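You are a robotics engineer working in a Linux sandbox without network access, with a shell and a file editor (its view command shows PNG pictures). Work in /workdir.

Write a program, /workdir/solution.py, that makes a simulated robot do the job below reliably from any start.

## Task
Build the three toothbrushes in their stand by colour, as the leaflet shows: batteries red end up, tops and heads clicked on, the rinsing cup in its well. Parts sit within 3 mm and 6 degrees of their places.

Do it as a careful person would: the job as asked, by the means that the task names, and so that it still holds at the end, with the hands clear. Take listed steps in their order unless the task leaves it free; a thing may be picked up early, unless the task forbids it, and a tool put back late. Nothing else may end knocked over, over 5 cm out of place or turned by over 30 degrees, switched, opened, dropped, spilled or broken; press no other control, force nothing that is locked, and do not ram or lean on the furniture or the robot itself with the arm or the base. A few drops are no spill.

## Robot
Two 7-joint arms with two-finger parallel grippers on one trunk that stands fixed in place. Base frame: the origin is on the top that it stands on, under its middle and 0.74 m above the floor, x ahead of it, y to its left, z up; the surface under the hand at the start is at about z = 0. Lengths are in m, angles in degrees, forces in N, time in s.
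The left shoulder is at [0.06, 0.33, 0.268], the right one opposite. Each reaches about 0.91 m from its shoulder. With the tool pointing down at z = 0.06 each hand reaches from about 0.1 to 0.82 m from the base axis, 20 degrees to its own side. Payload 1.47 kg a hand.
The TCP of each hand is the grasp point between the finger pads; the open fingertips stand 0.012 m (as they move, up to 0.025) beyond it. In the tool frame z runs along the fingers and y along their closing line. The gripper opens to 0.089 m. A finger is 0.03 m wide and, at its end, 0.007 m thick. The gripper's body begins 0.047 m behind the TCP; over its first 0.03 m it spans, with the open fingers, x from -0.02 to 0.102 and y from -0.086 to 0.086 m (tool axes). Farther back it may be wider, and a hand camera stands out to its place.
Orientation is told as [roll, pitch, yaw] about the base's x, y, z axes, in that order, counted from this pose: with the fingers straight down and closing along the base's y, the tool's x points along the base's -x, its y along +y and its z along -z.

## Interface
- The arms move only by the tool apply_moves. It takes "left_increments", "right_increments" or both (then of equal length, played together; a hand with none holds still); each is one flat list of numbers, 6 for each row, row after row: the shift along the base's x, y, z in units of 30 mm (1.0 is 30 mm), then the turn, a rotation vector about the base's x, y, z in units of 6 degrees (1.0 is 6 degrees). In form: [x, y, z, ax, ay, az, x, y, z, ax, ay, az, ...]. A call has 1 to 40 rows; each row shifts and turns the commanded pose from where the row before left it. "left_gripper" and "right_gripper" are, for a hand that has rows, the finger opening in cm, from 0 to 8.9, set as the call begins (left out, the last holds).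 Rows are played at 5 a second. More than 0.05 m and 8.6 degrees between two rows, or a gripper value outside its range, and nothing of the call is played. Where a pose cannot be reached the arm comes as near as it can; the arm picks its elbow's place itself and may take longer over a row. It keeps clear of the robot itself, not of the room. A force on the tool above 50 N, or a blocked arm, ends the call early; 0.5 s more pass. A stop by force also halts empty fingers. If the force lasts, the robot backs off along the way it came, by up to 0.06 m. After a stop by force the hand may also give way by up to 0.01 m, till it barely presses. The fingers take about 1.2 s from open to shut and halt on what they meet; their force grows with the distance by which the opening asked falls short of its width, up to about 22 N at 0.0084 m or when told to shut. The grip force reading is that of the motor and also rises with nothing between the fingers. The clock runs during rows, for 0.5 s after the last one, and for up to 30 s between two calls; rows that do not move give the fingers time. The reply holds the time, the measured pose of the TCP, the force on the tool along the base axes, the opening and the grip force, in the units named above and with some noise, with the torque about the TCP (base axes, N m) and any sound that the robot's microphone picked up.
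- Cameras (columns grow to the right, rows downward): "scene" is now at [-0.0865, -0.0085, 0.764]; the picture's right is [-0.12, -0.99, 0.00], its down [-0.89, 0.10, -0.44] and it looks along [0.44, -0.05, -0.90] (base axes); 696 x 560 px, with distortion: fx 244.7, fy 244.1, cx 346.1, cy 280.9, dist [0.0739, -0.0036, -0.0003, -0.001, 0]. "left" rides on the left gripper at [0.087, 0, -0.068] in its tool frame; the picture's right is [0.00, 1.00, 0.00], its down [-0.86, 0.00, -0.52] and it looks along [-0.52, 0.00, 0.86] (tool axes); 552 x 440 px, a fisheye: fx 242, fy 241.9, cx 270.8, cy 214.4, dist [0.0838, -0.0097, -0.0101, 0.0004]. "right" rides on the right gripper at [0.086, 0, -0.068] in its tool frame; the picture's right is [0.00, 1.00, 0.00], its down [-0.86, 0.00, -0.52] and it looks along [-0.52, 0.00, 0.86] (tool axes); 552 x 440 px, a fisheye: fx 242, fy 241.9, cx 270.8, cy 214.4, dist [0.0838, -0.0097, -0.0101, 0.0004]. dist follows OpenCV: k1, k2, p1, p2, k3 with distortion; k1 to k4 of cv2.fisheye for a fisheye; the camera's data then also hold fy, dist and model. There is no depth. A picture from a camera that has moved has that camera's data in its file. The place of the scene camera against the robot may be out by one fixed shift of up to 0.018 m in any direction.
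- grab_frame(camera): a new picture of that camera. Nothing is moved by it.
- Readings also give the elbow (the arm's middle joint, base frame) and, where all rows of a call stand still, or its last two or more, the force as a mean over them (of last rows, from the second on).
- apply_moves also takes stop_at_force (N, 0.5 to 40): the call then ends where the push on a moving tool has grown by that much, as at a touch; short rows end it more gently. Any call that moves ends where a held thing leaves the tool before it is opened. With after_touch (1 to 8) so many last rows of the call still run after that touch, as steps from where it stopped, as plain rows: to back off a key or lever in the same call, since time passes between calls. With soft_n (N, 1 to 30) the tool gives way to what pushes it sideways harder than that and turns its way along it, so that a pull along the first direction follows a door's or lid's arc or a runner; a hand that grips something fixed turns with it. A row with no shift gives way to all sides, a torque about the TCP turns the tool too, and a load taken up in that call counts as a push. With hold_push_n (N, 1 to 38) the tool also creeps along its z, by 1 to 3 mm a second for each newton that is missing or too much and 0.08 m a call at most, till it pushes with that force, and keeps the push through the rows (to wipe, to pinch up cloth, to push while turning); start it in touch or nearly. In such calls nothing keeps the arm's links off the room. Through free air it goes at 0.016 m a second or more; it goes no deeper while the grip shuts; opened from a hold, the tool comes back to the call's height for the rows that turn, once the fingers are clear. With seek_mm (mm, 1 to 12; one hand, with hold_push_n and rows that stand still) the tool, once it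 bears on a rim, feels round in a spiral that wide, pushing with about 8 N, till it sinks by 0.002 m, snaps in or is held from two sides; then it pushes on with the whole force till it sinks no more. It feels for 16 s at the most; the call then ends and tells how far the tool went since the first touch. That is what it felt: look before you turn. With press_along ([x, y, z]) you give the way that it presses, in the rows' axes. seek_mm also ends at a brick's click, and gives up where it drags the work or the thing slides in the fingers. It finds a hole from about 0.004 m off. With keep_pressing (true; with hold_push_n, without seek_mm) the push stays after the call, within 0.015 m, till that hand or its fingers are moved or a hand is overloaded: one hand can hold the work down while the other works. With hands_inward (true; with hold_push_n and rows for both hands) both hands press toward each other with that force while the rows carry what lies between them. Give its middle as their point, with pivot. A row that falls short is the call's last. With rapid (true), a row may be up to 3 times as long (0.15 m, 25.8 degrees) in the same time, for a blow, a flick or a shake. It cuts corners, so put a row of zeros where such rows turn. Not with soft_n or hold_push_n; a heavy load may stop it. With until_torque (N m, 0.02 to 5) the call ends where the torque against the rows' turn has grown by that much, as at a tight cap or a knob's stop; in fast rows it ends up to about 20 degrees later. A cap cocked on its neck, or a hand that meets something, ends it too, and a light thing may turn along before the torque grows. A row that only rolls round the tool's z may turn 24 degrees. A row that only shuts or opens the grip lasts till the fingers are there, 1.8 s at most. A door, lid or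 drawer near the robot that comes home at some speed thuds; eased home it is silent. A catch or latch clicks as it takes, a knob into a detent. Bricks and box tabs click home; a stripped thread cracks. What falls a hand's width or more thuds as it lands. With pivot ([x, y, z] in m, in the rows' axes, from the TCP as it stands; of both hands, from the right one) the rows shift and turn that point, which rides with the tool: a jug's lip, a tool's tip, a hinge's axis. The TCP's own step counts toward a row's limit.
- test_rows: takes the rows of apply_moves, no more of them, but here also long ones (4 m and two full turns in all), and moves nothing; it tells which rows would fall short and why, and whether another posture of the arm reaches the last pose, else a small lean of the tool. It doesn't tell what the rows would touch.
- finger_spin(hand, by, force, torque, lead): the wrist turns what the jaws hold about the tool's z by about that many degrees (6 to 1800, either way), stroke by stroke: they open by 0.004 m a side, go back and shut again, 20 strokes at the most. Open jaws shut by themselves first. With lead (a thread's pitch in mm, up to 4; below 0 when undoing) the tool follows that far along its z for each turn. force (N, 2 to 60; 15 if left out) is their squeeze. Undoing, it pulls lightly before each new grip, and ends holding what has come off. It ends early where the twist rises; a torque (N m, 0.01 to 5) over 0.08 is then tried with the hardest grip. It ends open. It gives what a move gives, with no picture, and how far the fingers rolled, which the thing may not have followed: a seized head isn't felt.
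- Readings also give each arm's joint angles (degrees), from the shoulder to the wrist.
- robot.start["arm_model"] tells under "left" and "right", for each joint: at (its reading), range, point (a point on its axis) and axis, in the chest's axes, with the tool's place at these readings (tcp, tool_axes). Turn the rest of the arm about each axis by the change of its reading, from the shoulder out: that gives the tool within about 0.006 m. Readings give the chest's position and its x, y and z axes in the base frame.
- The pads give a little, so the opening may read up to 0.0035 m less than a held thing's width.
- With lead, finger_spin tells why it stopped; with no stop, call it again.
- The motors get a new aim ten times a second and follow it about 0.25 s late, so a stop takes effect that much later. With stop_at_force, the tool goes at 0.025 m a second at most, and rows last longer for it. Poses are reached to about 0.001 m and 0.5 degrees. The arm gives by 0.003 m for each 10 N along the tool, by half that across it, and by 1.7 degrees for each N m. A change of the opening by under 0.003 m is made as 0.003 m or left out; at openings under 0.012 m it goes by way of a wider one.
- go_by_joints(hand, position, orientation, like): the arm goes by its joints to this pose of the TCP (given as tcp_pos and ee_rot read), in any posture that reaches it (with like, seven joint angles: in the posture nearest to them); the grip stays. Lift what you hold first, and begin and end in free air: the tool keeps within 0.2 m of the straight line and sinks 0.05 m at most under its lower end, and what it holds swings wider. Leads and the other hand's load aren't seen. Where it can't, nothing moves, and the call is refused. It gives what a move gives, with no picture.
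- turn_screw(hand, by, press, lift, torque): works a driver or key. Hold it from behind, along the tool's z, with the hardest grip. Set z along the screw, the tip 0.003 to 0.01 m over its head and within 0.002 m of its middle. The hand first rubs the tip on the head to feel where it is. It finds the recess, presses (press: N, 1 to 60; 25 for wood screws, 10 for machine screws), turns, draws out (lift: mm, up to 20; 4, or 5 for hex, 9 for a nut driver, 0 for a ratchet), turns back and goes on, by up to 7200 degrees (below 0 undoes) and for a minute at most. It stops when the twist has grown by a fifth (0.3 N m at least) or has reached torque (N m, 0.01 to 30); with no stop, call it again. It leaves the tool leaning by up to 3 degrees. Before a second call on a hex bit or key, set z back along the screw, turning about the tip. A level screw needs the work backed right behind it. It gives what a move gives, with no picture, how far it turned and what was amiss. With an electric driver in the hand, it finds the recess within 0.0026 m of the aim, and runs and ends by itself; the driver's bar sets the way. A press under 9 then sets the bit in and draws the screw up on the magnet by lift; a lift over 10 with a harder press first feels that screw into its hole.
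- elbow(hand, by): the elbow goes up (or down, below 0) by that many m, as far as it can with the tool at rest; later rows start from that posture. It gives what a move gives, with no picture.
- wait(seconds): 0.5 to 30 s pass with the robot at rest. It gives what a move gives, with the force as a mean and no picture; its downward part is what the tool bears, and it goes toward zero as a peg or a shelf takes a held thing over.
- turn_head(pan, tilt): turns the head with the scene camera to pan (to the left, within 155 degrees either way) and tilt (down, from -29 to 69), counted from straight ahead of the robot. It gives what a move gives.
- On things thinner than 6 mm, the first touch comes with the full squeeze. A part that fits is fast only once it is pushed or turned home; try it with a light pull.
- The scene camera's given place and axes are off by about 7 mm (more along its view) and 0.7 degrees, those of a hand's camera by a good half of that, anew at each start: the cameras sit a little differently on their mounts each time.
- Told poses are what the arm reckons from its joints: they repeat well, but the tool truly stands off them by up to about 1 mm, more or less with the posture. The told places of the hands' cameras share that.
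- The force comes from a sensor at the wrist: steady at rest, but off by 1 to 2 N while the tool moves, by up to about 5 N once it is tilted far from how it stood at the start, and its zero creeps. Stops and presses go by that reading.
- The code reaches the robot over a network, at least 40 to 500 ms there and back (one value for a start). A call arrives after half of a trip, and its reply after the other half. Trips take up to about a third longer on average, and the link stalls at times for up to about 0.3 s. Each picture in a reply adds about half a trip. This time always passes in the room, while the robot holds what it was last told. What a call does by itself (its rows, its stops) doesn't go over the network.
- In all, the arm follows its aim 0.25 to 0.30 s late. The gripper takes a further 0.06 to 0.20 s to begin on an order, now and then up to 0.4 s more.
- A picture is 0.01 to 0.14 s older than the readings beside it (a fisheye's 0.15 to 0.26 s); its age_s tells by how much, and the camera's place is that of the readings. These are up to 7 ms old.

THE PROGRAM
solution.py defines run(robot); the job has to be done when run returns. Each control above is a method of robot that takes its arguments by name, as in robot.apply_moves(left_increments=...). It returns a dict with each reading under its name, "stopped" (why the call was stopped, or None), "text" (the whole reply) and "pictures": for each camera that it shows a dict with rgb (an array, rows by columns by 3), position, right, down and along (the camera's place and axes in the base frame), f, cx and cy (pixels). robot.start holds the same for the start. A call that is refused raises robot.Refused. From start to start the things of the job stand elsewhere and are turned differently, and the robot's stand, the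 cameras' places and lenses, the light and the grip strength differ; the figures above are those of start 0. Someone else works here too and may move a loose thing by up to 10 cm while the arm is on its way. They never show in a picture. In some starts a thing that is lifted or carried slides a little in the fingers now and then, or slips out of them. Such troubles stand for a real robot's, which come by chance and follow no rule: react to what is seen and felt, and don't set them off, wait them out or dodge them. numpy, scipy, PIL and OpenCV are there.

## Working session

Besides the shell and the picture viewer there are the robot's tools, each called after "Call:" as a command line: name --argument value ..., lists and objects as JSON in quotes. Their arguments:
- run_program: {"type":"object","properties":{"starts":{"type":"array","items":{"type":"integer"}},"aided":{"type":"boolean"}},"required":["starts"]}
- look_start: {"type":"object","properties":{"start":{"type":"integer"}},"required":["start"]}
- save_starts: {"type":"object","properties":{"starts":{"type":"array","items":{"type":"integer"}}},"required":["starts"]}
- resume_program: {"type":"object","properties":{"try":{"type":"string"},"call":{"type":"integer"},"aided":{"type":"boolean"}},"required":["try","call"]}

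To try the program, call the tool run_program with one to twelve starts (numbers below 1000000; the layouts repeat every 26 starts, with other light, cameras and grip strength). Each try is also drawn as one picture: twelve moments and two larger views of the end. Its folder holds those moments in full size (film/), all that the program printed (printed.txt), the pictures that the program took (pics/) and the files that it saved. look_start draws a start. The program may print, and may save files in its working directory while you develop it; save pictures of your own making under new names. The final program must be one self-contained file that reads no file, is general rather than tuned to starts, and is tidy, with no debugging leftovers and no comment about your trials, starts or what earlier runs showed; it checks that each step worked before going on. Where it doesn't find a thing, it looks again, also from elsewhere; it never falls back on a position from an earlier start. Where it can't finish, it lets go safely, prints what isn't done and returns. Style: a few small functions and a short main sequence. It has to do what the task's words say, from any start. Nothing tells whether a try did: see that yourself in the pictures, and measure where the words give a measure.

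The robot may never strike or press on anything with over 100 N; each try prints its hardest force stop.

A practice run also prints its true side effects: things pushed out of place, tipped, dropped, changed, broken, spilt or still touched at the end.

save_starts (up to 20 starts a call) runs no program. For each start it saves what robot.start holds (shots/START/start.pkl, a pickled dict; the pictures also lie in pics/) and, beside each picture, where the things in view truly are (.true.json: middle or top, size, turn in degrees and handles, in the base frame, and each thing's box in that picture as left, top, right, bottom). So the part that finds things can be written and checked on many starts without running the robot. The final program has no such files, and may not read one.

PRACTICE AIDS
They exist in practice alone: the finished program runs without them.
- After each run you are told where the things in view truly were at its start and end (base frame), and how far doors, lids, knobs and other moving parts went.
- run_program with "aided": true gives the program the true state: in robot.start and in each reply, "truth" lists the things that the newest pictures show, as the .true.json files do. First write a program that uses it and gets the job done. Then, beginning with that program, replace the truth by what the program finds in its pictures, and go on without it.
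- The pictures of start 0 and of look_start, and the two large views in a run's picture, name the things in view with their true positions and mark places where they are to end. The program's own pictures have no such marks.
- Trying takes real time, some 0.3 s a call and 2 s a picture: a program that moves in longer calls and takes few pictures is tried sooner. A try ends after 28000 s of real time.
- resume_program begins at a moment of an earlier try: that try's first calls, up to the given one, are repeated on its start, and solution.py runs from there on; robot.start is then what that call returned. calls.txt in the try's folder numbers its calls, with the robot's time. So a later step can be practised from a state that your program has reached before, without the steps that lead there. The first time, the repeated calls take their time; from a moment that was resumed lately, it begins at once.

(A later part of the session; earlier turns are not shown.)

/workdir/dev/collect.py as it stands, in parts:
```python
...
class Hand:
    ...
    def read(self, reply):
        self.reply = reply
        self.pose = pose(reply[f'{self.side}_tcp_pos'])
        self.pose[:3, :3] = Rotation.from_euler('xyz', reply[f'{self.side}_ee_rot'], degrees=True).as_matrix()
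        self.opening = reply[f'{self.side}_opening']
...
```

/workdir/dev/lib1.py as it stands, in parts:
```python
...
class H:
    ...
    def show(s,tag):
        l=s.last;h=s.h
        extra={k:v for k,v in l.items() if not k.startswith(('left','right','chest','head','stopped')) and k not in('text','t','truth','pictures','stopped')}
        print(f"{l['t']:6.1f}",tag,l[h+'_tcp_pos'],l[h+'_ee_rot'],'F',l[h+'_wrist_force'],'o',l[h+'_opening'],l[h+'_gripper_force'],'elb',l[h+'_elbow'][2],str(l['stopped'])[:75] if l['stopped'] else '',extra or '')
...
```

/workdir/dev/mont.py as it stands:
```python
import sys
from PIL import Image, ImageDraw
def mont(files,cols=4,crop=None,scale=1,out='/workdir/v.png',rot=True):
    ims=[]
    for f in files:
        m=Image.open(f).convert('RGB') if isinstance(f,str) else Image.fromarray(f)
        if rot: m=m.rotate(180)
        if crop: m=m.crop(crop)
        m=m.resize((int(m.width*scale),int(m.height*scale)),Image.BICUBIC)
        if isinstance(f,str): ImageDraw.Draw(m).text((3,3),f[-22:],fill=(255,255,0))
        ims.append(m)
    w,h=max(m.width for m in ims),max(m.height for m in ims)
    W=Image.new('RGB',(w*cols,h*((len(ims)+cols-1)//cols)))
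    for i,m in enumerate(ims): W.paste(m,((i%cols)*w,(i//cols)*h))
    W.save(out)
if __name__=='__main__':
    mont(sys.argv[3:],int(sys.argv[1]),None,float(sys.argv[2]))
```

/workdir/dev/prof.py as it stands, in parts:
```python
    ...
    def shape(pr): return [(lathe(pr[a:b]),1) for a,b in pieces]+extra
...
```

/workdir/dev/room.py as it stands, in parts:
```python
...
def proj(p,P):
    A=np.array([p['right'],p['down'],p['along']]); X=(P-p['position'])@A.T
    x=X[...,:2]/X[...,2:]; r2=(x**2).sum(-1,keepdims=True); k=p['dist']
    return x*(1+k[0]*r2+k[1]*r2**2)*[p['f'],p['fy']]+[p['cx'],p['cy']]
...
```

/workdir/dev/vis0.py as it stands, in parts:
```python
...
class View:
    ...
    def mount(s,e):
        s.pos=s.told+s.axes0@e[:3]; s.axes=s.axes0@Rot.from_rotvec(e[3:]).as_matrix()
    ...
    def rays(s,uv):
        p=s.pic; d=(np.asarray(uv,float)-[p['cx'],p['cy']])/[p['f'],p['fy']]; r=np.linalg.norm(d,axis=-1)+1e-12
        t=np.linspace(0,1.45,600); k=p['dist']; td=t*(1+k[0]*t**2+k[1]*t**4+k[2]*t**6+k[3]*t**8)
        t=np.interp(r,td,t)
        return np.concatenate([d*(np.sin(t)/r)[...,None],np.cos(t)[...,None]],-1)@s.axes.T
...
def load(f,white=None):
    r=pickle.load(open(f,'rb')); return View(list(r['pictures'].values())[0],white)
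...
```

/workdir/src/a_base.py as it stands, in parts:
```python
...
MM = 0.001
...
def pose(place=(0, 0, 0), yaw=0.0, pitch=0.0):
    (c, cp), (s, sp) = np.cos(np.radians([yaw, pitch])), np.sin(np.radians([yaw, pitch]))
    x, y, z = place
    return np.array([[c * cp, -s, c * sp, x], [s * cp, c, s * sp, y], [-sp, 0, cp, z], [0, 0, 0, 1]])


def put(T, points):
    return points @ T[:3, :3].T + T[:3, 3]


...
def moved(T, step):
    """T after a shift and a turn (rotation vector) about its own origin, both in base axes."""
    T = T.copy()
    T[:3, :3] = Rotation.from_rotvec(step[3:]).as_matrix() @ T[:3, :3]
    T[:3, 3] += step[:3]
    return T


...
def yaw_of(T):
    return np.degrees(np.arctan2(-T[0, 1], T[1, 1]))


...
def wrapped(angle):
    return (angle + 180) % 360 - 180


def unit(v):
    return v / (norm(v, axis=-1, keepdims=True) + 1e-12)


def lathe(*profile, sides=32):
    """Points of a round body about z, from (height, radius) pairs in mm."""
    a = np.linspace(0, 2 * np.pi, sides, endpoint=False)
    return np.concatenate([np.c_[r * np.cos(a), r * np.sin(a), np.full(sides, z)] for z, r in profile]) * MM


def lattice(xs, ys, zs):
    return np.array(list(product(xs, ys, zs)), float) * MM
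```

```bash
cd /workdir && cat > src/b_things.py <<'E'


# ---------------------------------------------------------------- the things of the job

@dataclass(eq=False)
class Kind:
    name: str
    pieces: list        # convex pieces of its outline: (points, colour), None for the part's own colour
    length: float
    radius: float
    seat: float         # height of its foot once it is built in
    pinch: float        # how far above its foot the pads take it
    click: float = 0    # the push that clicks it home
    mark: np.ndarray = None     # white spot that shows its front


def spot(radius, height, *depths):
    """Points of a round spot that faces -x."""
    across = np.arange(-radius, radius + .1, radius / 4)
    points = lattice(np.negative(depths), across, across)
    return points[norm(points[:, 1:], axis=1) <= radius * MM] + [0, 0, height * MM]


GRIP = Kind('grip', [(lathe((0, 12.8), (25, 14.8), (66, 14.8)), None), (lathe((66, 11.7), (72, 11.7), (74, 10.3)), None)],
            length=74 * MM, radius=14.8 * MM, seat=10 * MM, pinch=55 * MM)
BATTERY = Kind('battery', [(lathe((0, 7), (31, 7)), 'dark'), (lathe((31, 7), (49, 7)), 'red')],
               length=50 * MM, radius=7 * MM, seat=46 * MM, pinch=45 * MM)
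TOP = Kind('top', [(lathe((0, 14.7), (15, 14.6), (30, 14.2), (42, 13.2), (52, 10.7), (58, 8.2), (58.7, 6.4)), None)],
           length=74 * MM, radius=14.7 * MM, seat=76 * MM, pinch=35 * MM, click=24, mark=spot(4.5, 33, 14.5))
HEAD = Kind('head', [(lathe((0, 7.5), (14, 7.2), (32, 4.1)), None), (lathe((32, 4.1), (44, 3.3), (60, 3.3)), None),
                     (put(pose((0, 0, 66 * MM), pitch=90), lathe((-3, 7), (4.5, 7))), None)],
            length=73 * MM, radius=7.5 * MM, seat=134 * MM, pinch=42 * MM, click=18, mark=spot(6, 66, 5, 8, 11))
CUP = Kind('cup', [(lathe((0, 22.7), (80, 29.1), (82, 27.8)), None)],
           length=82 * MM, radius=27 * MM, seat=10 * MM, pinch=65 * MM)

COLOURS = ('blue', 'pink', 'green')
WELLS = {'blue': 60 * MM, 'pink': 0, 'green': -60 * MM, 'yellow': -126.5 * MM}
DECK = 30 * MM
RINGS = [(lathe((30, 22.2), sides=48) + [0, WELLS[colour], 0], colour) for colour in COLOURS]


@dataclass(eq=False)
class Part:
    kind: Kind
    colour: str
    pose: np.ndarray = None     # None while it is not known where it is
    built: bool = False

    def __str__(self):
        return f'battery of the {self.colour} brush' if self.kind is BATTERY else f'{self.colour} {self.kind.name}'

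    @property
    def pieces(self):
        return [(points, colour or self.colour) for points, colour in self.kind.pieces]
E
cat > src/c_see.py <<'E'


# ---------------------------------------------------------------- seeing

TABLE_RGB = np.array([.59, .50, .37], np.float32)
HUES = {'blue': (195, 250, .2), 'green': (72, 160, .22), 'pink': (325, 364, .27), 'red': (356, 378, .58),
        'yellow': (37, 58, .66), 'wood': (18, 33, .5)}      # hue from, hue to, least saturation
CELL = 3 * MM
GRID = np.stack(np.meshgrid(np.arange(0, .72, CELL), np.arange(-.63, .63, CELL), [0], indexing='ij'), -1)[:, :, 0]


def sample(image, pixels):
    flat = pixels.reshape(len(pixels), -1, 2).astype(np.float32)
    return cv2.remap(image, flat, None, cv2.INTER_LINEAR).reshape(pixels.shape[:-1] + image.shape[2:])


class View:
    """A hand camera's picture, colour-balanced on the table. mount is that camera's measured error of place."""

    def __init__(self, picture, mount):
        self.picture, self.mount, self.masks = picture, mount, {}
        self.told = pose(picture['position'])
        self.told[:3, :3] = Rotation.from_matrix(np.c_[picture['right'], picture['down'], picture['along']]).as_matrix()
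        rgb = picture['rgb'].astype(np.float32)
        table = sample(rgb, self.pixels(GRID[30:180:4, 20:-20:4])).reshape(-1, 3)
        table = table[table[:, 0] > .5 * np.percentile(table[:, 0], 98)]
        self.rgb = rgb * TABLE_RGB / np.median(table, axis=0)
        self.hue, self.saturation, self.value = cv2.split(cv2.cvtColor(cv2.GaussianBlur(self.rgb, (0, 0), .7), cv2.COLOR_RGB2HSV))

    @property
    def frame(self):
        return self.told @ self.mount

    def project(self, rays):
        lens = self.picture
        side = norm(rays[..., :2], axis=-1) + 1e-12
        angle = np.minimum(np.arctan2(side, rays[..., 2]), 1.45)
        scale = angle * np.polyval([*lens['dist'][::-1], 1], angle ** 2) / side
        return rays[..., :2] * scale[..., None] * [lens['f'], lens['fy']] + [lens['cx'], lens['cy']]

    def pixels(self, points):
        return self.project(put(inv(self.frame), points))

    def mask(self, colour):
        if colour not in self.masks:
            chroma = self.saturation * self.value
            if colour == 'dark':
                mask = (self.value < .27) & (chroma < .075)
            elif colour == 'open':      # not hidden by the hand or the lens's rim
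                mask = self.mask('dark') == 0
                mask[int(self.picture['cy']) + 165:] = False
            elif colour == 'white':
                mask = (self.saturation < .26) & (self.value > .3)
            else:
                low, high, least = HUES[colour]
                mask = ((self.hue - low) % 360 < high - low) & (self.saturation > least) & (chroma > .03)
            self.masks[colour] = mask.astype(np.float32)
        return self.masks[colour]


def share(views, colour, points):
    """For each point, the share of the views with a free sight of it that show this colour there."""
    hits = seen = 0
    for view in views:
        pixels = view.pixels(points)
        weight = np.maximum(unit(view.frame[:3, 3] - points)[..., 2], 0) ** 2
        hit = sample(view.mask(colour), pixels)
        hits, seen = hits + weight * hit, seen + weight * np.maximum(hit, sample(view.mask('open'), pixels))
    return hits / np.maximum(seen, .12 * len(views))


def outline(pieces, T):
    """Per convex piece at T (camera axes): points of the joint silhouette and its outward normals there."""
    bodies = [put(T, points) for points, _ in pieces]
    axis = unit(np.concatenate(bodies).mean(0))
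    plane = np.linalg.svd(axis[None])[2][1:]
    plane[1] = np.cross(axis, plane[0])

    def flat(points):
        return points @ plane.T / np.maximum(points @ axis, 1e-3)[:, None]

    rims = [body[cv2.convexHull(flat(body).astype(np.float32) * 1e3, returnPoints=False)[:, 0]] for body in bodies]
    for rim in rims:
        ahead = np.roll(rim, -1, 0)
        along = np.r_[0, np.cumsum(norm(unit(ahead) - unit(rim), axis=1))]
        spots = np.interp(np.arange(0, along[-1], max(.007, along[-1] / 100)), along, np.arange(len(along)))
        edge, part = spots.astype(int), spots[:, None] % 1
        points, normals = rim[edge] * (1 - part) + ahead[edge] * part, unit(np.cross(ahead[edge], rim[edge]))
        free = np.ones(len(points), bool)
        for other in rims:
            if other is not rim:
                free &= ((unit(points) + .002 * normals) @ np.cross(np.roll(other, -1, 0), other).T > 0).any(1)
        yield points[free], normals[free]


def edges(view, pieces, T, reach, floor):
    """Outline points and normals (camera axes) in free sight, and how many pixels farther out the real edge lies."""
    found, f = [], view.picture['f']
    local = inv(view.frame) @ T
    steps = np.arange(-1, 1.001, 1 / np.ceil(2 * max(2, reach * f / norm(local[:3, 3])) + 4))
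    steps *= len(steps) // 2 / 2
    middles = (steps[1:] + steps[:-1]) / 2
    for (points, normals), (_, colour) in zip(outline(pieces, local), pieces):
        if not len(points):
            continue
        pixels = view.project(unit(points)[:, None] + normals[:, None] * steps[:, None] / f)
        inside = sample(view.mask(colour), pixels) > .5
        nearness = np.where(inside[:, :-1] & ~inside[:, 1:] & (abs(middles) < steps[-1] - 2), abs(middles), np.inf)
        window = np.clip(nearness.argmin(1)[:, None] + np.arange(-4, 5), 0, len(middles) - 1)
        change = np.diff(sample(view.rgb, pixels), axis=1)[np.arange(len(points))[:, None], window]
        slope = np.maximum((change * unit(change.sum(1))[:, None]).sum(2), 0) ** 2 + 1e-12
        offset = np.where(np.isfinite(nearness.min(1)), (slope * middles[window]).sum(1) / slope.sum(1), np.inf)
        clear = sample(view.mask('open'), pixels[:, len(steps) // 2 + 4]) > .5
        keep = (clear | np.isfinite(offset)) & (put(view.frame, points)[:, 2] > floor)
        found.append(np.c_[points, normals, offset][keep])
    found = np.concatenate(found)
    return found[:, :3], found[:, 3:6], found[:, 6]


def on_table(shift=10 * MM, turn=0):
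    """Freedoms for fit: likely steps (shift, rotation vector) of a thing that rests on something."""
    return np.diag([shift, shift, 0, 0, 0, np.radians(turn)])


def fit(views, pieces, T, freedoms, floor=-1, reaches=(9, 6, 3, 2), calibrate=False):
    """Moves T until the outline lies on the edges in the views; also gives the share of the outline that does.

    With calibrate, the mount of the camera that took the views is fitted too.
    """
    play = np.diag([5 * MM] * 3 + [.005] * 3) * calibrate
    total, match = np.zeros(len(freedoms) + 6), 0
    for reach in reaches:
        rows, offsets, scales = [], [], []
        for view in views:
            points, normals, offset = edges(view, pieces, T, reach * MM, floor)
            scale = view.picture['f'] / norm(points, axis=1)
            outward = normals @ view.frame[:3, :3].T
            by_thing = np.c_[outward, np.cross(put(view.frame, points) - T[:3, 3], outward)] @ freedoms.T
            rows.append(np.c_[by_thing, -np.c_[normals, np.cross(points, normals)] @ play] * scale[:, None])
            offsets.append(offset)
            scales.append(scale)
        rows, offsets, scales = map(np.concatenate, (rows, offsets, scales))
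        hit, step = np.isfinite(offsets), np.zeros(len(total))
        for _ in range(4):
            weighted = rows[hit].T / (1 + ((offsets - rows @ step) / np.maximum(scales * reach * MM / 4, .6))[hit] ** 2)
            step = np.linalg.solve(weighted @ rows[hit] + np.eye(len(step)), weighted @ offsets[hit] - total)
        total += step
        T = moved(T, step[:-6] @ freedoms)
        views[0].mount[:] = views[0].mount @ moved(np.eye(4), step[-6:] @ play)
        match = np.sum(abs(offsets - rows @ step) < np.maximum(1, scales * .8 * MM)) / max(len(offsets), 25)
    return T, match
E
cat > dev/off.py <<'E'
import sys,pickle,glob,time,json
sys.path[:0]=['/workdir','/workdir/dev']
import numpy as np,cv2
from mont import mont
np.set_printoptions(suppress=True,linewidth=220,precision=2)
import os
exec(''.join(open(f).read() for f in sorted(glob.glob('/workdir/src/*.py'))))
SETS={int(f.split('start')[1].split('/')[0]):f for f in glob.glob('/workdir/runs/01[01]_*/views.pkl')}
def dataset(s):
    o=pickle.load(open(SETS[s],'rb')); M={'left':np.eye(4),'right':np.eye(4)}
    V=[]
    for x in o:
        v=View(x['pic'],M[x['side']]); v.side=x['side']; v.tag=x['tag']; V.append(v)
    T={}
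    for x in o:
        for t in x['truth']: T[(t['name'],tuple(t['centre']))]=t
    return V,list(T.values())
def u8(v): return np.clip(v.rgb*255,0,255).astype(np.uint8)
def classes(v):
    im=np.zeros(v.rgb.shape,np.uint8)+90
    for c,col in dict(white=(255,255,255),dark=(0,0,0),wood=(150,80,20),blue=(0,0,255),green=(0,200,0),pink=(255,100,200),red=(255,0,0),yellow=(255,255,0)).items(): im[v.mask(c)>0]=col
    return im
def overlay(v,items,scale=3,pad=30):
    im=cv2.resize(u8(v),None,fx=scale,fy=scale,interpolation=cv2.INTER_CUBIC); U=[]
    for pieces,T in items:
        for P,N in outline(pieces,inv(v.frame)@T):
            if not len(P): continue
            uv=(v.project(P)+.5)*scale-.5; U.append(uv)
            for u in uv: cv2.circle(im,(int(round(u[0])),int(round(u[1]))),1,(255,255,255),-1)
    U=np.concatenate(U); a=np.maximum(U.min(0)-pad,0).astype(int); b=(U.max(0)+pad).astype(int)
    return im[a[1]:b[1],a[0]:b[0]]
def true_stand(T):
    st=[t for t in T if 'stand' in t['name']][0]
    return pose(np.array([*st['centre'][:2],0])+pose(yaw=st['yaw'])[:3,:3]@[-.0368,.0044,0],st['yaw']+90)
E
cat > dev/t1.py <<'E'
from off import *
ims=[]
for s in (1,4,6,9,13,21):
    V,T=dataset(s)
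    for i in (1,10): ims+=[classes(V[i])]
mont(ims,4,scale=.75)
E
cd dev && python3 t1.py
```

```text
(no output)
```

View /workdir/v.png

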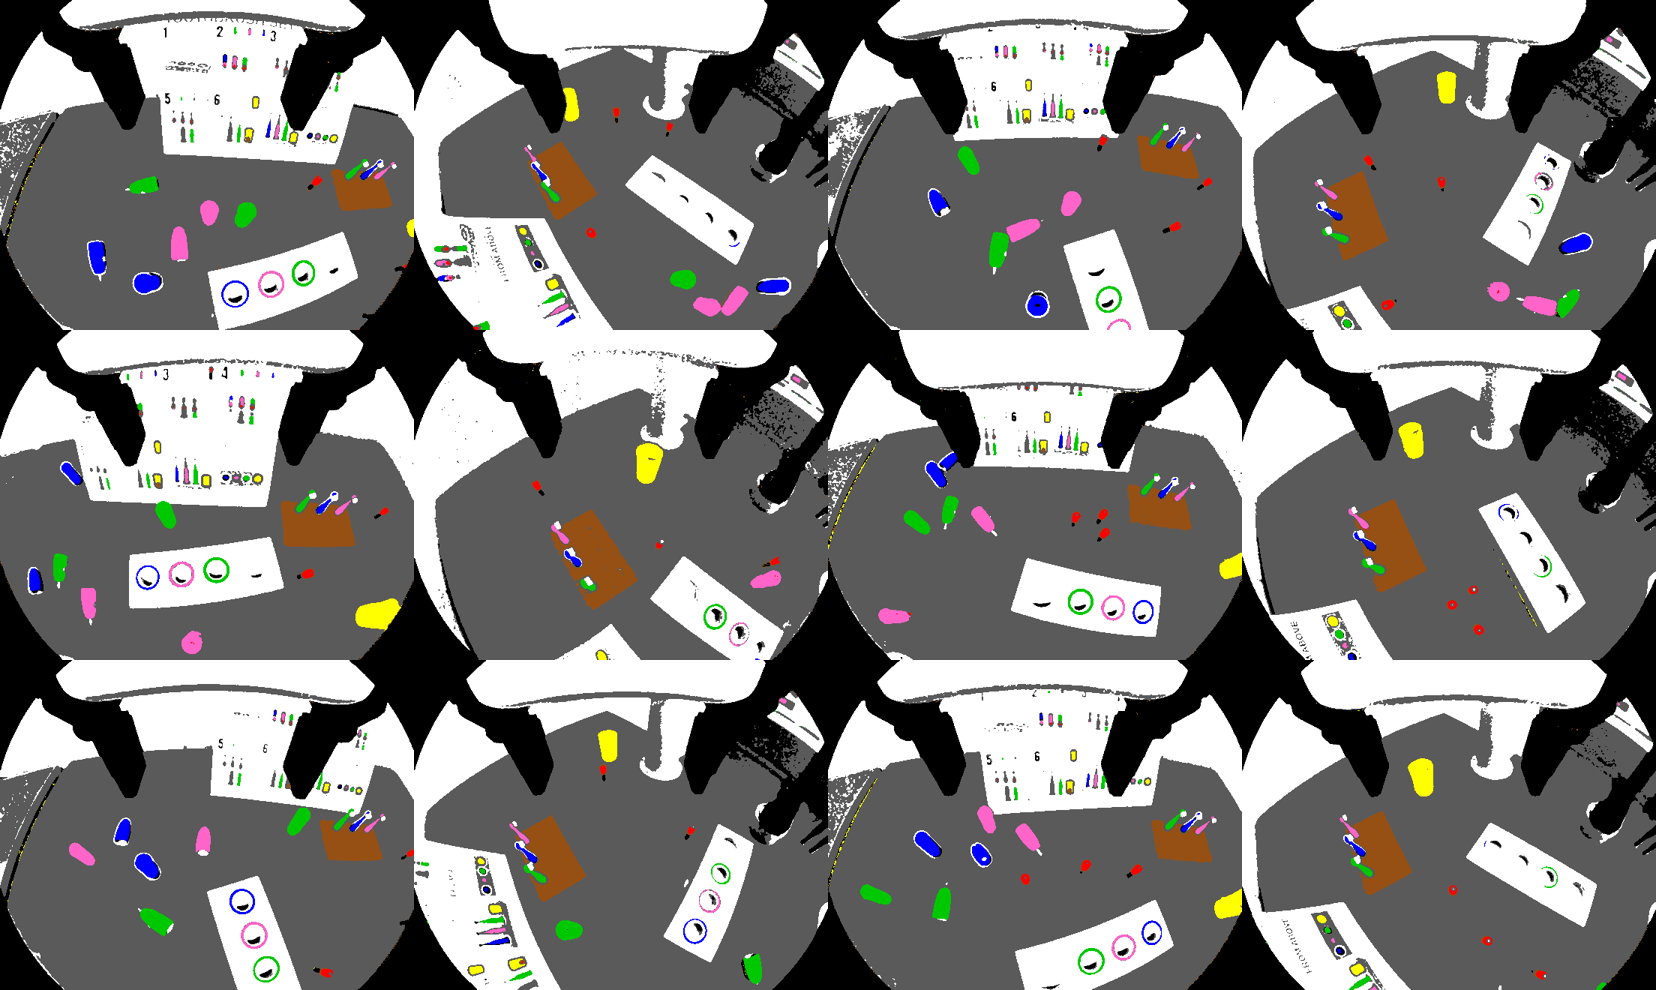

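```bash
cd /workdir && python3 - <<'E'
import re
s=open('src/c_see.py').read()
old=s[s.index('def share('):s.index('def outline(')]
new='''def shares(views, points, *colours):
    """Per colour and point, the share of the views with a free sight of the point that show the colour there."""
    hits = seen = 0
    for view in views:
        pixels = view.pixels(points)
        steepness = np.maximum(unit(view.frame[:3, 3] - points)[..., 2], 0) ** 2
        free, *found = (sample(view.mask(colour), pixels) for colour in ('open', *colours))
        hits, seen = hits + steepness * np.array(found), seen + steepness * np.maximum(found, free)
    return hits / np.maximum(seen, .08 * len(views))


'''
open('src/c_see.py','w').write(s.replace(old,new))
s=open('src/b_things.py').read()
s=s.replace('''RINGS = [(lathe((30, 22.2), sides=48) + [0, WELLS[colour], 0], colour) for colour in COLOURS]
''','''RINGS = [(lathe((30, 22.2), sides=48) + [0, WELLS[colour], 0], colour) for colour in COLOURS]
STAND = lattice(np.linspace(-52, 43, 11), np.linspace(-168.5, 94, 27), [0, 30])
LEAFLET = put(pose(pitch=27), lattice([0], np.linspace(-210, 210, 29), np.linspace(0, 300, 21)))
''')
open('src/b_things.py','w').write(s)
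E
cat > src/d_find.py <<'E'


# ---------------------------------------------------------------- finding

def best_match(layers, yaws):
    """The place and yaw where templates fit maps of the table best. layers: (map, template points, weight)."""
    best, half = (-np.inf, None), 90
    for yaw in yaws:
        total = 0
        for chart, points, weight in layers:
            kernel = np.zeros((2 * half + 1,) * 2, np.float32)
            cells = np.round(put(pose(yaw=yaw), points)[:, :2] / CELL).astype(int) + half
            np.add.at(kernel, tuple(cells.T), weight / len(points))
            total = total + cv2.filter2D(chart.astype(np.float32), -1, kernel, borderType=cv2.BORDER_CONSTANT)
        if total.max() > best[0]:
            best = total.max(), pose(GRID.reshape(-1, 3)[total.argmax()], yaw)
    return best


def find_stand(views):
    white, *rings = shares(views, GRID + [0, 0, DECK], 'white', *COLOURS)
    middle = STAND.mean(0)
    border = STAND[(abs(STAND - middle)[:, :2] > [.047, .13]).any(1)]
    layers = [(white, STAND, 1), (white, border + 8 * MM * np.sign(border - middle), -1), (white, border - 5 * MM * np.sign(border - middle), 1)]
    score, T = best_match(layers, range(0, 180, 3))
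    turned = T @ pose(middle * [2, 2, 0], 180)
    return score, max(T, turned, key=lambda T: sum(shares(views, put(T, points - .1 * (points - points.mean(0))), colour).mean() for points, colour in RINGS))


def find_leaflet(views):
    white, = shares(views, GRID, 'white')
    foot = lattice(range(4, 60, 8), range(-205, 206, 10), [0])
    front = lattice([-5, -12, -20], range(-205, 206, 10), [0])
    sides = lattice(range(4, 40, 4), [-225, -215, 215, 225], [0])
    return best_match([(white, foot, 1), (white, front, -.7), (white, sides, -.3)], range(-40, 41, 2))


def filled(views, part, poses):
    """For each pose, how much of the part's inside shows in its colours."""
    parts = []
    for points, colour in part.pieces:
        core = (points + points.mean(0))[::max(1, len(points) // 23)] / 2
        parts.append(shares(views, np.array([put(T, core) for T in poses]), colour)[0].mean(1))
    return np.mean(parts, axis=0)


def blobs(chart):
    count, labels, stats, middles = cv2.connectedComponentsWithStats((chart > .6).astype(np.uint8))
    return [GRID[0, 0] + np.r_[middles[i, ::-1], 0] * CELL for i in range(1, count) if stats[i, cv2.CC_STAT_AREA] > 2]
E
cat > dev/t2.py <<'E'
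from off import *
ims=[]
for s in sorted(SETS):
    V,T=dataset(s); S=[v for v in V if v.tag=='survey']
    t=time.time(); sc,st=find_stand(S); t1=time.time()-t; ts=true_stand(T)
    sl,lf=find_leaflet(S); tl=[x for x in T if x['name']=='leaflet'][0]; tl=pose([*tl['centre'][:2],0],tl['yaw']+90)@pose((-.0965,0,0))
    print(s,round(sc,2),(st[:2,3]-ts[:2,3])*1e3,round(wrapped(yaw_of(st)-yaw_of(ts)),1),'leaf',round(sl,2),(lf[:2,3]-tl[:2,3])*1e3,round(wrapped(yaw_of(lf)-yaw_of(tl)),1),round(t1,1),round(time.time()-t,1))
    for side in('left','right'):
        C=[v for v in V if v.side==side]
        T2,m=fit(C,RINGS,st,on_table(turn=5),reaches=(12,9,6,3,2,2),calibrate=True)
        print('    ',side,round(m,2),(T2[:2,3]-ts[:2,3])*1e3,round(wrapped(yaw_of(T2)-yaw_of(ts)),1),C[0].mount[:3,3]*1e3,Rotation.from_matrix(C[0].mount[:3,:3]).as_rotvec(degrees=True))
    if s in(1,9,21):
        for z in (.009,.042):
            m=shares(S,GRID+[0,0,z],'blue','pink','green','red','yellow','wood')
            im=np.einsum('cxy,ck->xyk',m,np.array([(0,0,255),(255,100,200),(0,255,0),(255,0,0),(255,255,0),(120,60,20)]))
            ims.append(np.clip(im,0,255).astype(np.uint8))
mont(ims,2,scale=2)
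E
cd dev && python3 t2.py
```

```text
1 1.67 [ 1.7  -3.96] 1.0 leaf 0.73 [-0.74 -2.73] -2.0 1.3 2.1
     left 0.9 [ 1.14 -1.36] -0.0 [ 1.28 -0.35  7.33] [ 0.35  0.19 -0.14]
     right 0.78 [0.76 0.41] 0.1 [  1.25  -2.38 -10.67] [-0.03  0.57 -0.2 ]
2 1.78 [-3.24 -2.63] -1.0 leaf 0.78 [ 1.37 -2.95] -1.0 1.2 2.0
     left 0.91 [-0.52  0.55] -0.5 [-0.07  1.17  7.52] [-0.11  0.08 -0.36]
     right 0.86 [-0.8   0.13] -0.5 [ 3.03 -3.23 -1.97] [-0.16  0.19 -0.33]
4 1.69 [ 0.77 -5.37] 1.0 leaf 0.8 [3.49 1.68] -1.0 1.2 2.4
     left 0.92 [ 0.38 -2.31] 0.3 [-2.32  1.65  6.47] [0.33 0.19 0.22]
     right 0.83 [ 0.44 -2.17] 0.3 [-6.03 -0.26 -3.  ] [-0.01  0.05  0.17]
6 1.73 [-0.24  3.95] 1.0 leaf 0.75 [3.37 1.95] 1.0 1.8 3.0
     left 0.93 [1.11 1.87] -0.1 [-0.2   1.96  2.85] [-0.03  0.59  0.14]
     right 0.91 [0.11 2.16] -0.1 [ 2.92 -2.77  2.63] [-0.04 -0.18 -0.09]
7 1.77 [-2.3  -1.33] -1.0 leaf 0.8 [ 0.26 -5.27] 0.0 1.5 2.4
     left 0.92 [ 1.3  -1.75] -0.4 [ 1.84 -1.93  5.89] [-0.14  0.4  -0.25]
     right 0.96 [-0.06  0.54] -0.3 [2.54 0.71 7.48] [-0.37  0.11 -0.31]
9 1.59 [ 3.77 -0.59] 0.0 leaf 0.79 [-2.56 -1.37] 0.0 1.8 2.9
     left 0.91 [ 0.89 -1.8 ] -0.3 [  1.7    1.13 -13.7 ] [ 0.02  0.01 -0.09]
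     right 0.87 [ 1.1  -1.16] -0.3 [ 1.83 -2.41 -2.16] [ 0.12  0.33 -0.1 ]
13 1.7 [4.05 0.55] 2.0 leaf 0.76 [ 1.78 -1.76] -1.0 1.2 2.0
     left 0.91 [ 0.91 -0.54] 0.4 [2.76 4.09 7.21] [ 0.12  0.2  -0.11]
     right 0.92 [ 1.41 -0.72] 0.2 [-4.3   0.47  1.18] [ 0.03  0.12 -0.04]
21 1.76 [ 0.67 -0.7 ] -1.0 leaf 0.8 [ 0.13 -2.59] -1.0 1.2 2.0
     left 0.92 [ 1.58 -0.51] -0.6 [-2.58  1.93  5.52] [-0.28 -0.33  0.11]
     right 0.84 [1.69 0.75] -0.4 [0.92 2.16 1.04] [0.35 0.41 0.31]
```

View /workdir/v.png

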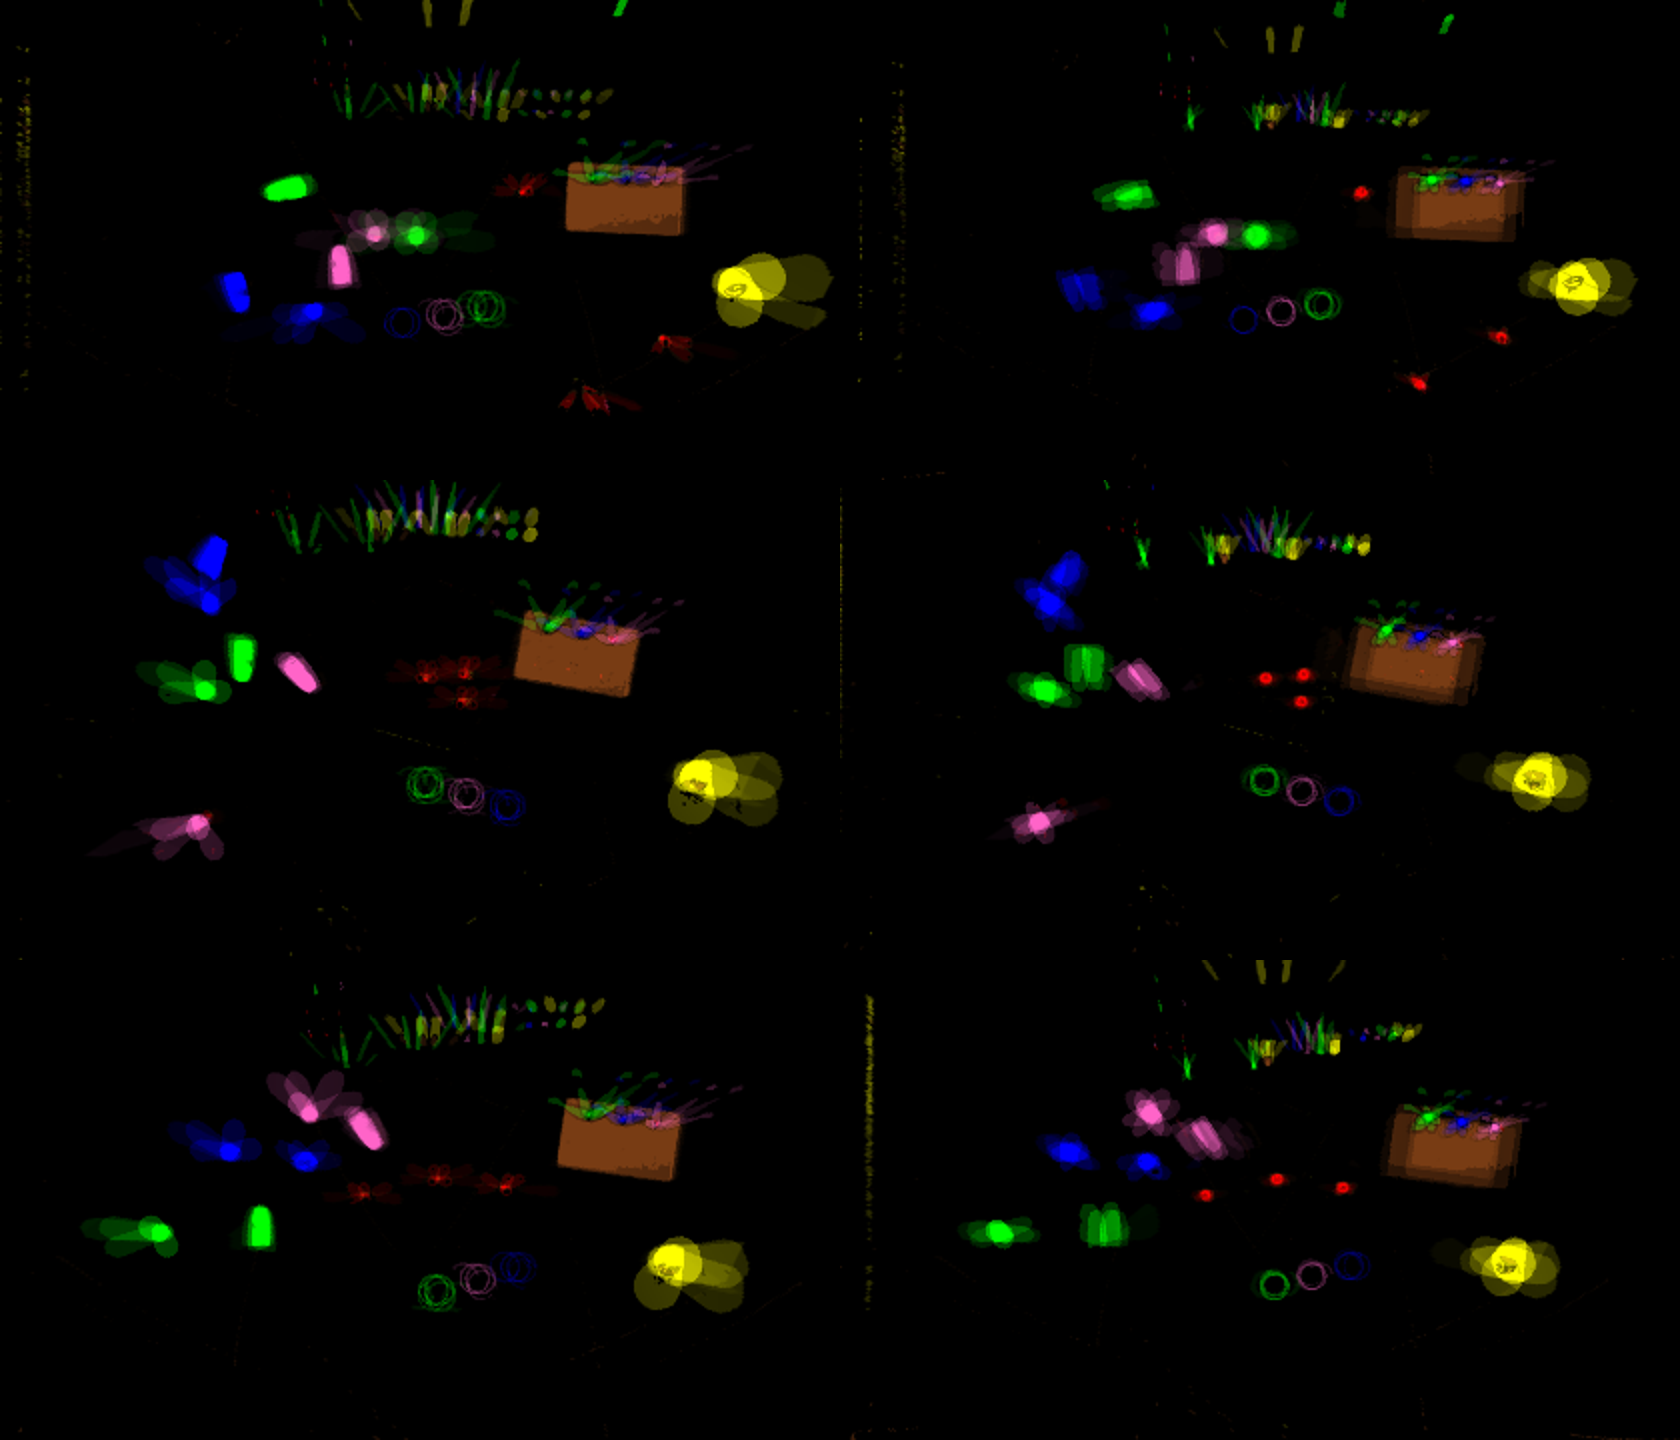

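```bash
cd /workdir && python3 - <<'E'
s=open('src/b_things.py').read()
s=s.replace("    radius: float\n","    radius: float\n    lying: tuple        # height of the middle of its foot, and its pitch, when it lies on the table\n")
s=s.replace("radius=14.8 * MM,","radius=14.8 * MM, lying=(14.8 * MM, 90),").replace("radius=7 * MM,","radius=7 * MM, lying=(7 * MM, 90),")
s=s.replace("radius=14.7 * MM,","radius=14.7 * MM, lying=(16 * MM, 94),").replace("radius=7.5 * MM,","radius=7.5 * MM, lying=(7.5 * MM, 90),").replace("radius=27 * MM,","radius=29 * MM, lying=(22.7 * MM, 85.5),")
s+='''
    @property
    def tint(self):
        return self.pieces[-1][1]
'''
open('src/b_things.py','w').write(s)
s=open('src/c_see.py').read()
s=s.replace("np.diag([5 * MM] * 3 + [.005] * 3)","np.diag([4 * MM, 4 * MM, 8 * MM, .005, .005, .005])")
open('src/c_see.py','w').write(s)
E
cat >> src/d_find.py <<'E'


def upright(T):
    return T[2, 2] > .9


def lying_pose(kind, place, yaw):
    """A part on its side with its coloured middle at place. A lying top's button faces sideways."""
    height, pitch = kind.lying
    middle = kind.pieces[1][0][:, 2].mean() if kind is BATTERY else .4 * kind.length
    return pose((*place[:2], height), yaw) @ pose((-middle, 0, 0), pitch=pitch) @ pose(yaw=-90)


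def refit(views, part, T, reaches=(9, 6, 3, 2)):
    """Fits a resting part near T. The score is 1 if both its edges and its inside show as they should."""
    floor = DECK + 3 * MM if T[2, 3] > 5 * MM and upright(T) else -1
    T, match = fit(views, part.pieces, T, on_table(turn=0 if upright(T) else 15), floor, reaches)
    return T, match * min(1, filled(views, part, [T])[0] / .6)


def guesses(views, part, high, low, loose):
    for place in filter(loose, blobs(high)):
        for foot in (0, 18 * MM) if part.kind is HEAD else (0,):
            yield pose(place + [0, 0, foot])
    for place in filter(loose, blobs(low)):
        poses = [lying_pose(part.kind, place, yaw) for yaw in range(0, 360, 15)]
        best = filled(views, part, poses).argmax()
        yield from (poses[best], poses[best - 12])


def overlap(a, b):
    axes = [put(T, np.linspace([0, 0, 0], [0, 0, .8 * part.kind.length], 8)) for part, T in (a, b)]
    return norm(axes[0][:, None] - axes[1], axis=2).min() < .6 * (a[0].kind.radius + b[0].kind.radius)


def find_parts(views, parts, loose):
    """Sets the poses of the parts that are found at places that loose() accepts, and None for the others."""
    tints = sorted({part.tint for part in parts})
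    high, low = (dict(zip(tints, shares(views, GRID + [0, 0, z * MM], *tints))) for z in (42, 9))
    found = []
    for part in {(part.kind, part.tint): part for part in parts}.values():
        for T in guesses(views, part, high[part.tint], low[part.tint], loose):
            if filled(views, part, [T])[0] > .3:
                found.append((*refit(views, part, T), part))
    taken = []
    for part in parts:
        part.pose = None
    for T, score, like in sorted(found, key=lambda entry: -entry[1]):
        part = next((p for p in parts if p.pose is None and (p.kind, p.tint) == (like.kind, like.tint)), None)
        if DEBUG: print('      ', like, round(score,2), T[:3,3]*1e3, round(T[2,2],1), part is not None and not any(overlap((part, T), other) for other in taken))
        if part and score > .4 and not any(overlap((part, T), other) for other in taken):
            taken.append((part, T))
            part.pose = faced(views, part, T)[0] if upright(T) else T


def faced(views, part, T):
    """T turned about its axis so that the button or bristles are where the views show them, and how well they show."""
    if part.kind.mark is None:
        return T, 0
    turns = np.arange(-180, 180, 1.0)
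    poses = np.array([T @ pose(yaw=turn) for turn in turns])
    marks = np.array([put(P, part.kind.mark) for P in poses])
    hits = seen = 0
    for view in views:
        sight = view.frame[:3, 3] - marks.mean(1)
        facing = np.clip((unit(sight) * -poses[:, :3, 0]).sum(1) * 3, 0, 1) / norm(sight, axis=1) ** 2
        pixels = view.pixels(marks)
        hits = hits + facing * sample(view.mask('white'), pixels).mean(1)
        seen = seen + facing * sample(view.mask('open'), pixels).mean(1)
    score = hits / np.maximum(seen, .3 * np.max(seen) + 1e-9)
    peak = np.maximum(score - .7 * score.max(), 0) * (abs(wrapped(turns - turns[score.argmax()])) < 30)
    return T @ pose(yaw=np.angle(peak @ np.exp(1j * np.radians(turns)), deg=True)), score.max()
DEBUG=0
E
cat > dev/t3.py <<'E'
from off import *
import off
off.DEBUG=len(sys.argv)>1
NAME={'grip':'brush grip','top':'motor top','head':'brush head','cup':'cup','battery':'battery'}
def err(p,T):
    k=p.kind; c=put(p.pose,np.array([0,0,k.length/2]))
    t=min([t for t in T if NAME[k.name] in t['name'] and (k in(BATTERY,CUP) or p.colour in t['name'])],key=lambda t:norm(c-t['centre']))
    s=f"{p.colour[0]}{k.name[:3]} {(c-t['centre'])[0]*1e3:.1f},{(c-t['centre'])[1]*1e3:.1f}"
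    if upright(p.pose)!=(t['tilt']<20): s+=' WRONG'
    if k.mark is not None:
        f=-p.pose[:3,0]; s+=f" y{wrapped(np.degrees(np.arctan2(f[1],f[0]))-(t['yaw']-90 if upright(p.pose) else t['yaw']+90)):.0f}"
    return s
for s in ([int(a) for a in sys.argv[1:]] or sorted(SETS)):
    V,T=dataset(s); S=[v for v in V if v.tag=='survey']
    ts=true_stand(T); tl=[x for x in T if x['name']=='leaflet'][0]; tl=pose([*tl['centre'][:2],0],tl['yaw']+90)@pose((-.0965,0,0))
    for side in('left','right'): fit([v for v in V if v.side==side],RINGS,ts,on_table(turn=5),reaches=(12,9,6,3,2,2),calibrate=True)
    def loose(p):
        x,y,_=put(inv(tl),p); a,b,_=put(inv(ts),p)
        return not(x>0 and abs(y)<.21) and not(-.052<a<.043 and -.168<b<.094)
    P=[Part(k,c) for k in(GRIP,BATTERY,TOP,HEAD) for c in COLOURS]+[Part(CUP,'yellow')]
    t=time.time(); find_parts(S,P,loose)
    print(s,round(time.time()-t,1),' | '.join(err(p,T) if p.pose is not None else f'MISSING {p}' for p in P))
E
cd dev && python3 t3.py; python3 t3.py 9
```

```text
1 4.6 bgri 1.8,-1.8 | pgri 1.3,-1.8 | ggri 1.7,-1.2 | bbat 0.7,-0.7 | pbat 1.0,-0.8 | gbat 1.9,-0.7 | btop 2.1,-1.9 y-0 | ptop 1.0,-1.1 y1 | gtop 2.2,-1.8 y-0 | bhea 2.6,-1.1 y-2 | phea 0.4,0.6 y8 | ghea 2.3,-1.5 y-6 | ycup 1.3,0.0
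2 3.2 bgri -0.6,1.1 | MISSING pink grip | ggri -0.8,1.5 | bbat -0.1,0.6 | pbat -0.9,1.8 | gbat -0.5,1.7 | btop -0.1,1.9 y-0 | ptop -0.8,1.4 y0 | gtop -0.1,1.8 y1 | bhea 0.6,1.8 y4 | MISSING pink head | ghea 0.5,1.7 y-3 | ycup 0.6,2.1
4 3.5 bgri 1.0,-1.5 | pgri 0.4,-1.9 | ggri -0.2,-2.2 | bbat -0.1,-1.3 | pbat 0.3,-2.1 | gbat 0.8,-1.9 | btop -0.1,-1.7 y0 | MISSING pink top | gtop 0.0,-1.9 y65 | bhea 1.1,-0.9 y-11 | phea 0.5,0.0 y8 | ghea 1.4,-2.2 y-5 | ycup 1.6,-0.5
6 4.4 bgri 0.5,1.3 | pgri 0.9,0.5 | ggri 1.2,2.0 | bbat -0.1,0.8 | pbat 0.7,1.0 | gbat -0.0,1.4 | btop 0.0,2.7 y-0 | ptop 1.1,2.5 y-0 | gtop 1.4,2.3 y-1 | bhea 2.1,1.2 y-11 | phea -0.1,2.5 y2 | ghea 1.9,0.7 y-5 | ycup 0.8,2.0
7 7.0 bgri -0.6,0.2 | pgri -0.1,-1.0 | ggri 0.6,-0.8 | bbat -0.4,0.6 | pbat -0.2,0.9 | gbat -0.5,-0.7 | btop -0.7,-0.8 y-0 | ptop -1.4,-0.7 y7 | gtop -0.0,-0.8 y-5 | bhea 0.8,1.8 y-19 | phea 0.5,1.6 y13 | ghea 0.6,0.7 y-4 | ycup 0.4,0.8
9 4.5 bgri 1.0,-1.4 | pgri 1.1,-1.0 | ggri 0.5,-1.3 | bbat 1.7,-0.3 | pbat 0.9,-0.6 | gbat 1.0,-0.6 | btop 1.0,-1.6 y0 | ptop 0.7,-0.8 y1 | gtop 1.0,-0.8 y-1 | bhea 2.5,-0.7 y-15 | phea 1.5,0.6 y1 | ghea 2.7,-0.6 y-5 | ycup 1.6,0.9
13 4.5 bgri -0.8,-0.5 | pgri -0.2,-1.1 | ggri -0.1,-1.4 | bbat -0.1,-1.3 | pbat 0.1,-0.5 | gbat 0.5,-0.1 | btop -1.2,-0.1 y-0 | ptop -0.7,-0.4 y0 | gtop -0.3,-0.5 y-0 | bhea 1.1,-1.6 y-17 | phea 0.7,-0.2 y3 | ghea 1.9,-1.9 y-5 | ycup 1.7,0.3
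21 3.7 bgri 1.5,-1.7 | pgri 0.5,-1.6 | ggri 2.1,-0.0 | bbat 1.7,0.3 | pbat 1.5,0.0 | gbat 1.2,-0.9 | btop 0.9,-0.2 y1 | ptop 1.4,-0.3 y1 | gtop 2.4,-0.4 y-0 | bhea 2.5,-0.4 y-18 | phea 0.3,2.2 y14 | ghea 3.1,-0.2 y-6 | ycup 2.3,1.5
       green grip 0.97 [402.47 320.66   0.  ] 1.0 True
       green top 0.94 [474.86 262.32  16.  ] -0.1 True
       blue grip 0.86 [532.04 313.63   0.  ] 1.0 True
       pink top 0.82 [445.83 197.27  16.  ] -0.1 True
       blue top 0.78 [575.08 320.06  16.  ] -0.1 True
       yellow cup 0.77 [ 273.57 -413.09    0.  ] 1.0 True
       battery of the green brush 0.65 [426.66 -67.32   0.  ] 1.0 True
       battery of the green brush 0.62 [420.93 -10.56   0.  ] 1.0 True
       green head 0.61 [ 493.75 -192.55   18.  ] 1.0 True
       battery of the green brush 0.59 [385.97 -63.61   0.  ] 1.0 True
       blue head 0.58 [ 484.51 -241.68   18.  ] 1.0 True
       pink head 0.56 [ 473.48 -289.43   18.  ] 1.0 True
       pink grip 0.55 [207.12 328.98   0.  ] 1.0 True
       green top 0.52 [419.96 268.87  16.  ] -0.1 False
       green top 0.52 [403.05 321.35   0.  ] 1.0 False
       blue top 0.52 [620.2  286.27  16.  ] -0.1 False
       blue top 0.49 [533.2  313.97   0.  ] 1.0 False
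       green grip 0.46 [418.67 264.48  14.8 ] 0.0 False
       blue grip 0.46 [625.12 295.87  14.8 ] 0.0 False
       pink top 0.43 [403.16 163.8   16.  ] -0.1 False
       green grip 0.39 [475.36 264.32  14.8 ] 0.0 False
       pink grip 0.38 [444.69 198.49  14.8 ] 0.0 False
       blue grip 0.37 [576.5 319.4  14.8] 0.0 False
       pink grip 0.36 [408.24 161.19  14.8 ] 0.0 False
       pink top 0.35 [206.32 330.67   0.  ] 1.0 False
       pink head 0.33 [ 473.88 -289.84    0.  ] 1.0 False
       blue top 0.33 [523.3  303.44  16.  ] -0.1 False
       yellow cup 0.31 [ 274.12 -389.12   22.7 ] 0.1 False
       blue head 0.29 [576.06 316.79   7.5 ] 0.0 False
       green head 0.29 [ 494.73 -192.78    0.  ] 1.0 False
       blue head 0.28 [626.55 293.71   7.5 ] 0.0 False
       yellow cup 0.28 [ 264.23 -470.76   22.7 ] 0.1 False
       blue head 0.28 [ 485.09 -241.98    0.  ] 1.0 False
       blue top 0.27 [562.12 344.44  16.  ] -0.1 False
       blue grip 0.27 [522.48 317.78  14.8 ] 0.0 False
       green top 0.26 [411.51 344.84  16.  ] -0.1 False
       green top 0.25 [396.6  291.82  16.  ] -0.1 False
       pink grip 0.25 [416.64 171.04   0.  ] 1.0 False
       pink top 0.25 [198.54 374.37  16.  ] -0.1 False
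       green head 0.22 [410.37 314.4    0.  ] 1.0 False
       pink head 0.22 [198.1  332.52   0.  ] 1.0 False
       green grip 0.21 [393.9  292.36  14.8 ] 0.0 False
       pink head 0.21 [404.87 160.08   7.5 ] 0.0 False
       pink top 0.2 [420.18 173.82   0.  ] 1.0 False
       pink head 0.2 [205.06 316.68   7.5 ] 0.0 False
       blue head 0.19 [542.97 311.48  18.  ] 1.0 False
       pink grip 0.17 [201.33 309.09  14.8 ] 0.0 False
       green grip 0.15 [412.76 355.35  14.8 ] 0.0 False
       green top 0.15 [448.37 264.57   0.  ] 1.0 False
       blue head 0.14 [564.71 358.06   7.5 ] 0.0 False
       green head 0.14 [476.45 269.59   7.5 ] 0.0 False
       pink top 0.13 [211.86 305.48  16.  ] -0.1 False
       green head 0.13 [419.57 258.96   7.5 ] 0.0 False
       blue head 0.12 [538.24 320.97   0.  ] 1.0 False
       blue head 0.12 [528.81 298.67   7.5 ] 0.0 False
       blue top 0.11 [ 478.43 -245.77    0.  ] 1.0 False
       blue top 0.1 [572.26 290.38   0.  ] 1.0 False
       pink head 0.09 [422.06 170.37   0.  ] 1.0 False
       green top 0.08 [ 485.84 -190.83    0.  ] 1.0 False
       pink head 0.08 [443.36 205.27   7.5 ] 0.0 False
       green head 0.08 [398.87 322.86  18.  ] 1.0 False
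       pink top 0.08 [ 468.18 -296.67    0.  ] 1.0 False
       pink head 0.08 [201.86 333.04  18.  ] 1.0 False
       blue top 0.07 [ 486.35 -216.32   16.  ] -0.1 False
       pink head 0.07 [420.11 165.77  18.  ] 1.0 False
       pink grip 0.07 [200.89 376.26  14.8 ] 0.0 False
       green grip 0.07 [448.31 264.46   0.  ] 1.0 False
       blue top 0.06 [ 502.2  -280.32   16.  ] -0.1 False
       green head 0.06 [443.   256.66   0.  ] 1.0 False
       pink head 0.06 [192.78 347.76   7.5 ] 0.0 False
       green head 0.06 [393.28 286.83   7.5 ] 0.0 False
       green head 0.06 [ 480.64 -171.26    7.5 ] 0.0 False
       green top 0.05 [ 489.88 -168.87   16.  ] -0.1 False
       blue grip 0.05 [ 494.2  -243.21    0.  ] 1.0 False
       green grip 0.05 [ 489.43 -199.79    0.  ] 1.0 False
       green head 0.04 [409.57 356.03   7.5 ] 0.0 False
       green head 0.04 [450.4  258.55  18.  ] 1.0 False
       blue head 0.03 [573.29 294.44  18.  ] 1.0 False
       blue head 0.03 [581.88 293.81   0.  ] 1.0 False
       pink grip 0.01 [ 471.9 -291.6    0. ] 1.0 False
9 5.2 bgri 1.0,-1.4 | pgri 1.1,-1.0 | ggri 0.5,-1.3 | bbat 1.7,-0.3 | pbat 0.9,-0.6 | gbat 1.0,-0.6 | btop 1.0,-1.6 y0 | ptop 0.7,-0.8 y1 | gtop 1.0,-0.8 y-1 | bhea 2.5,-0.7 y-15 | phea 1.5,0.6 y1 | ghea 2.7,-0.6 y-5 | ycup 1.6,0.9
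```

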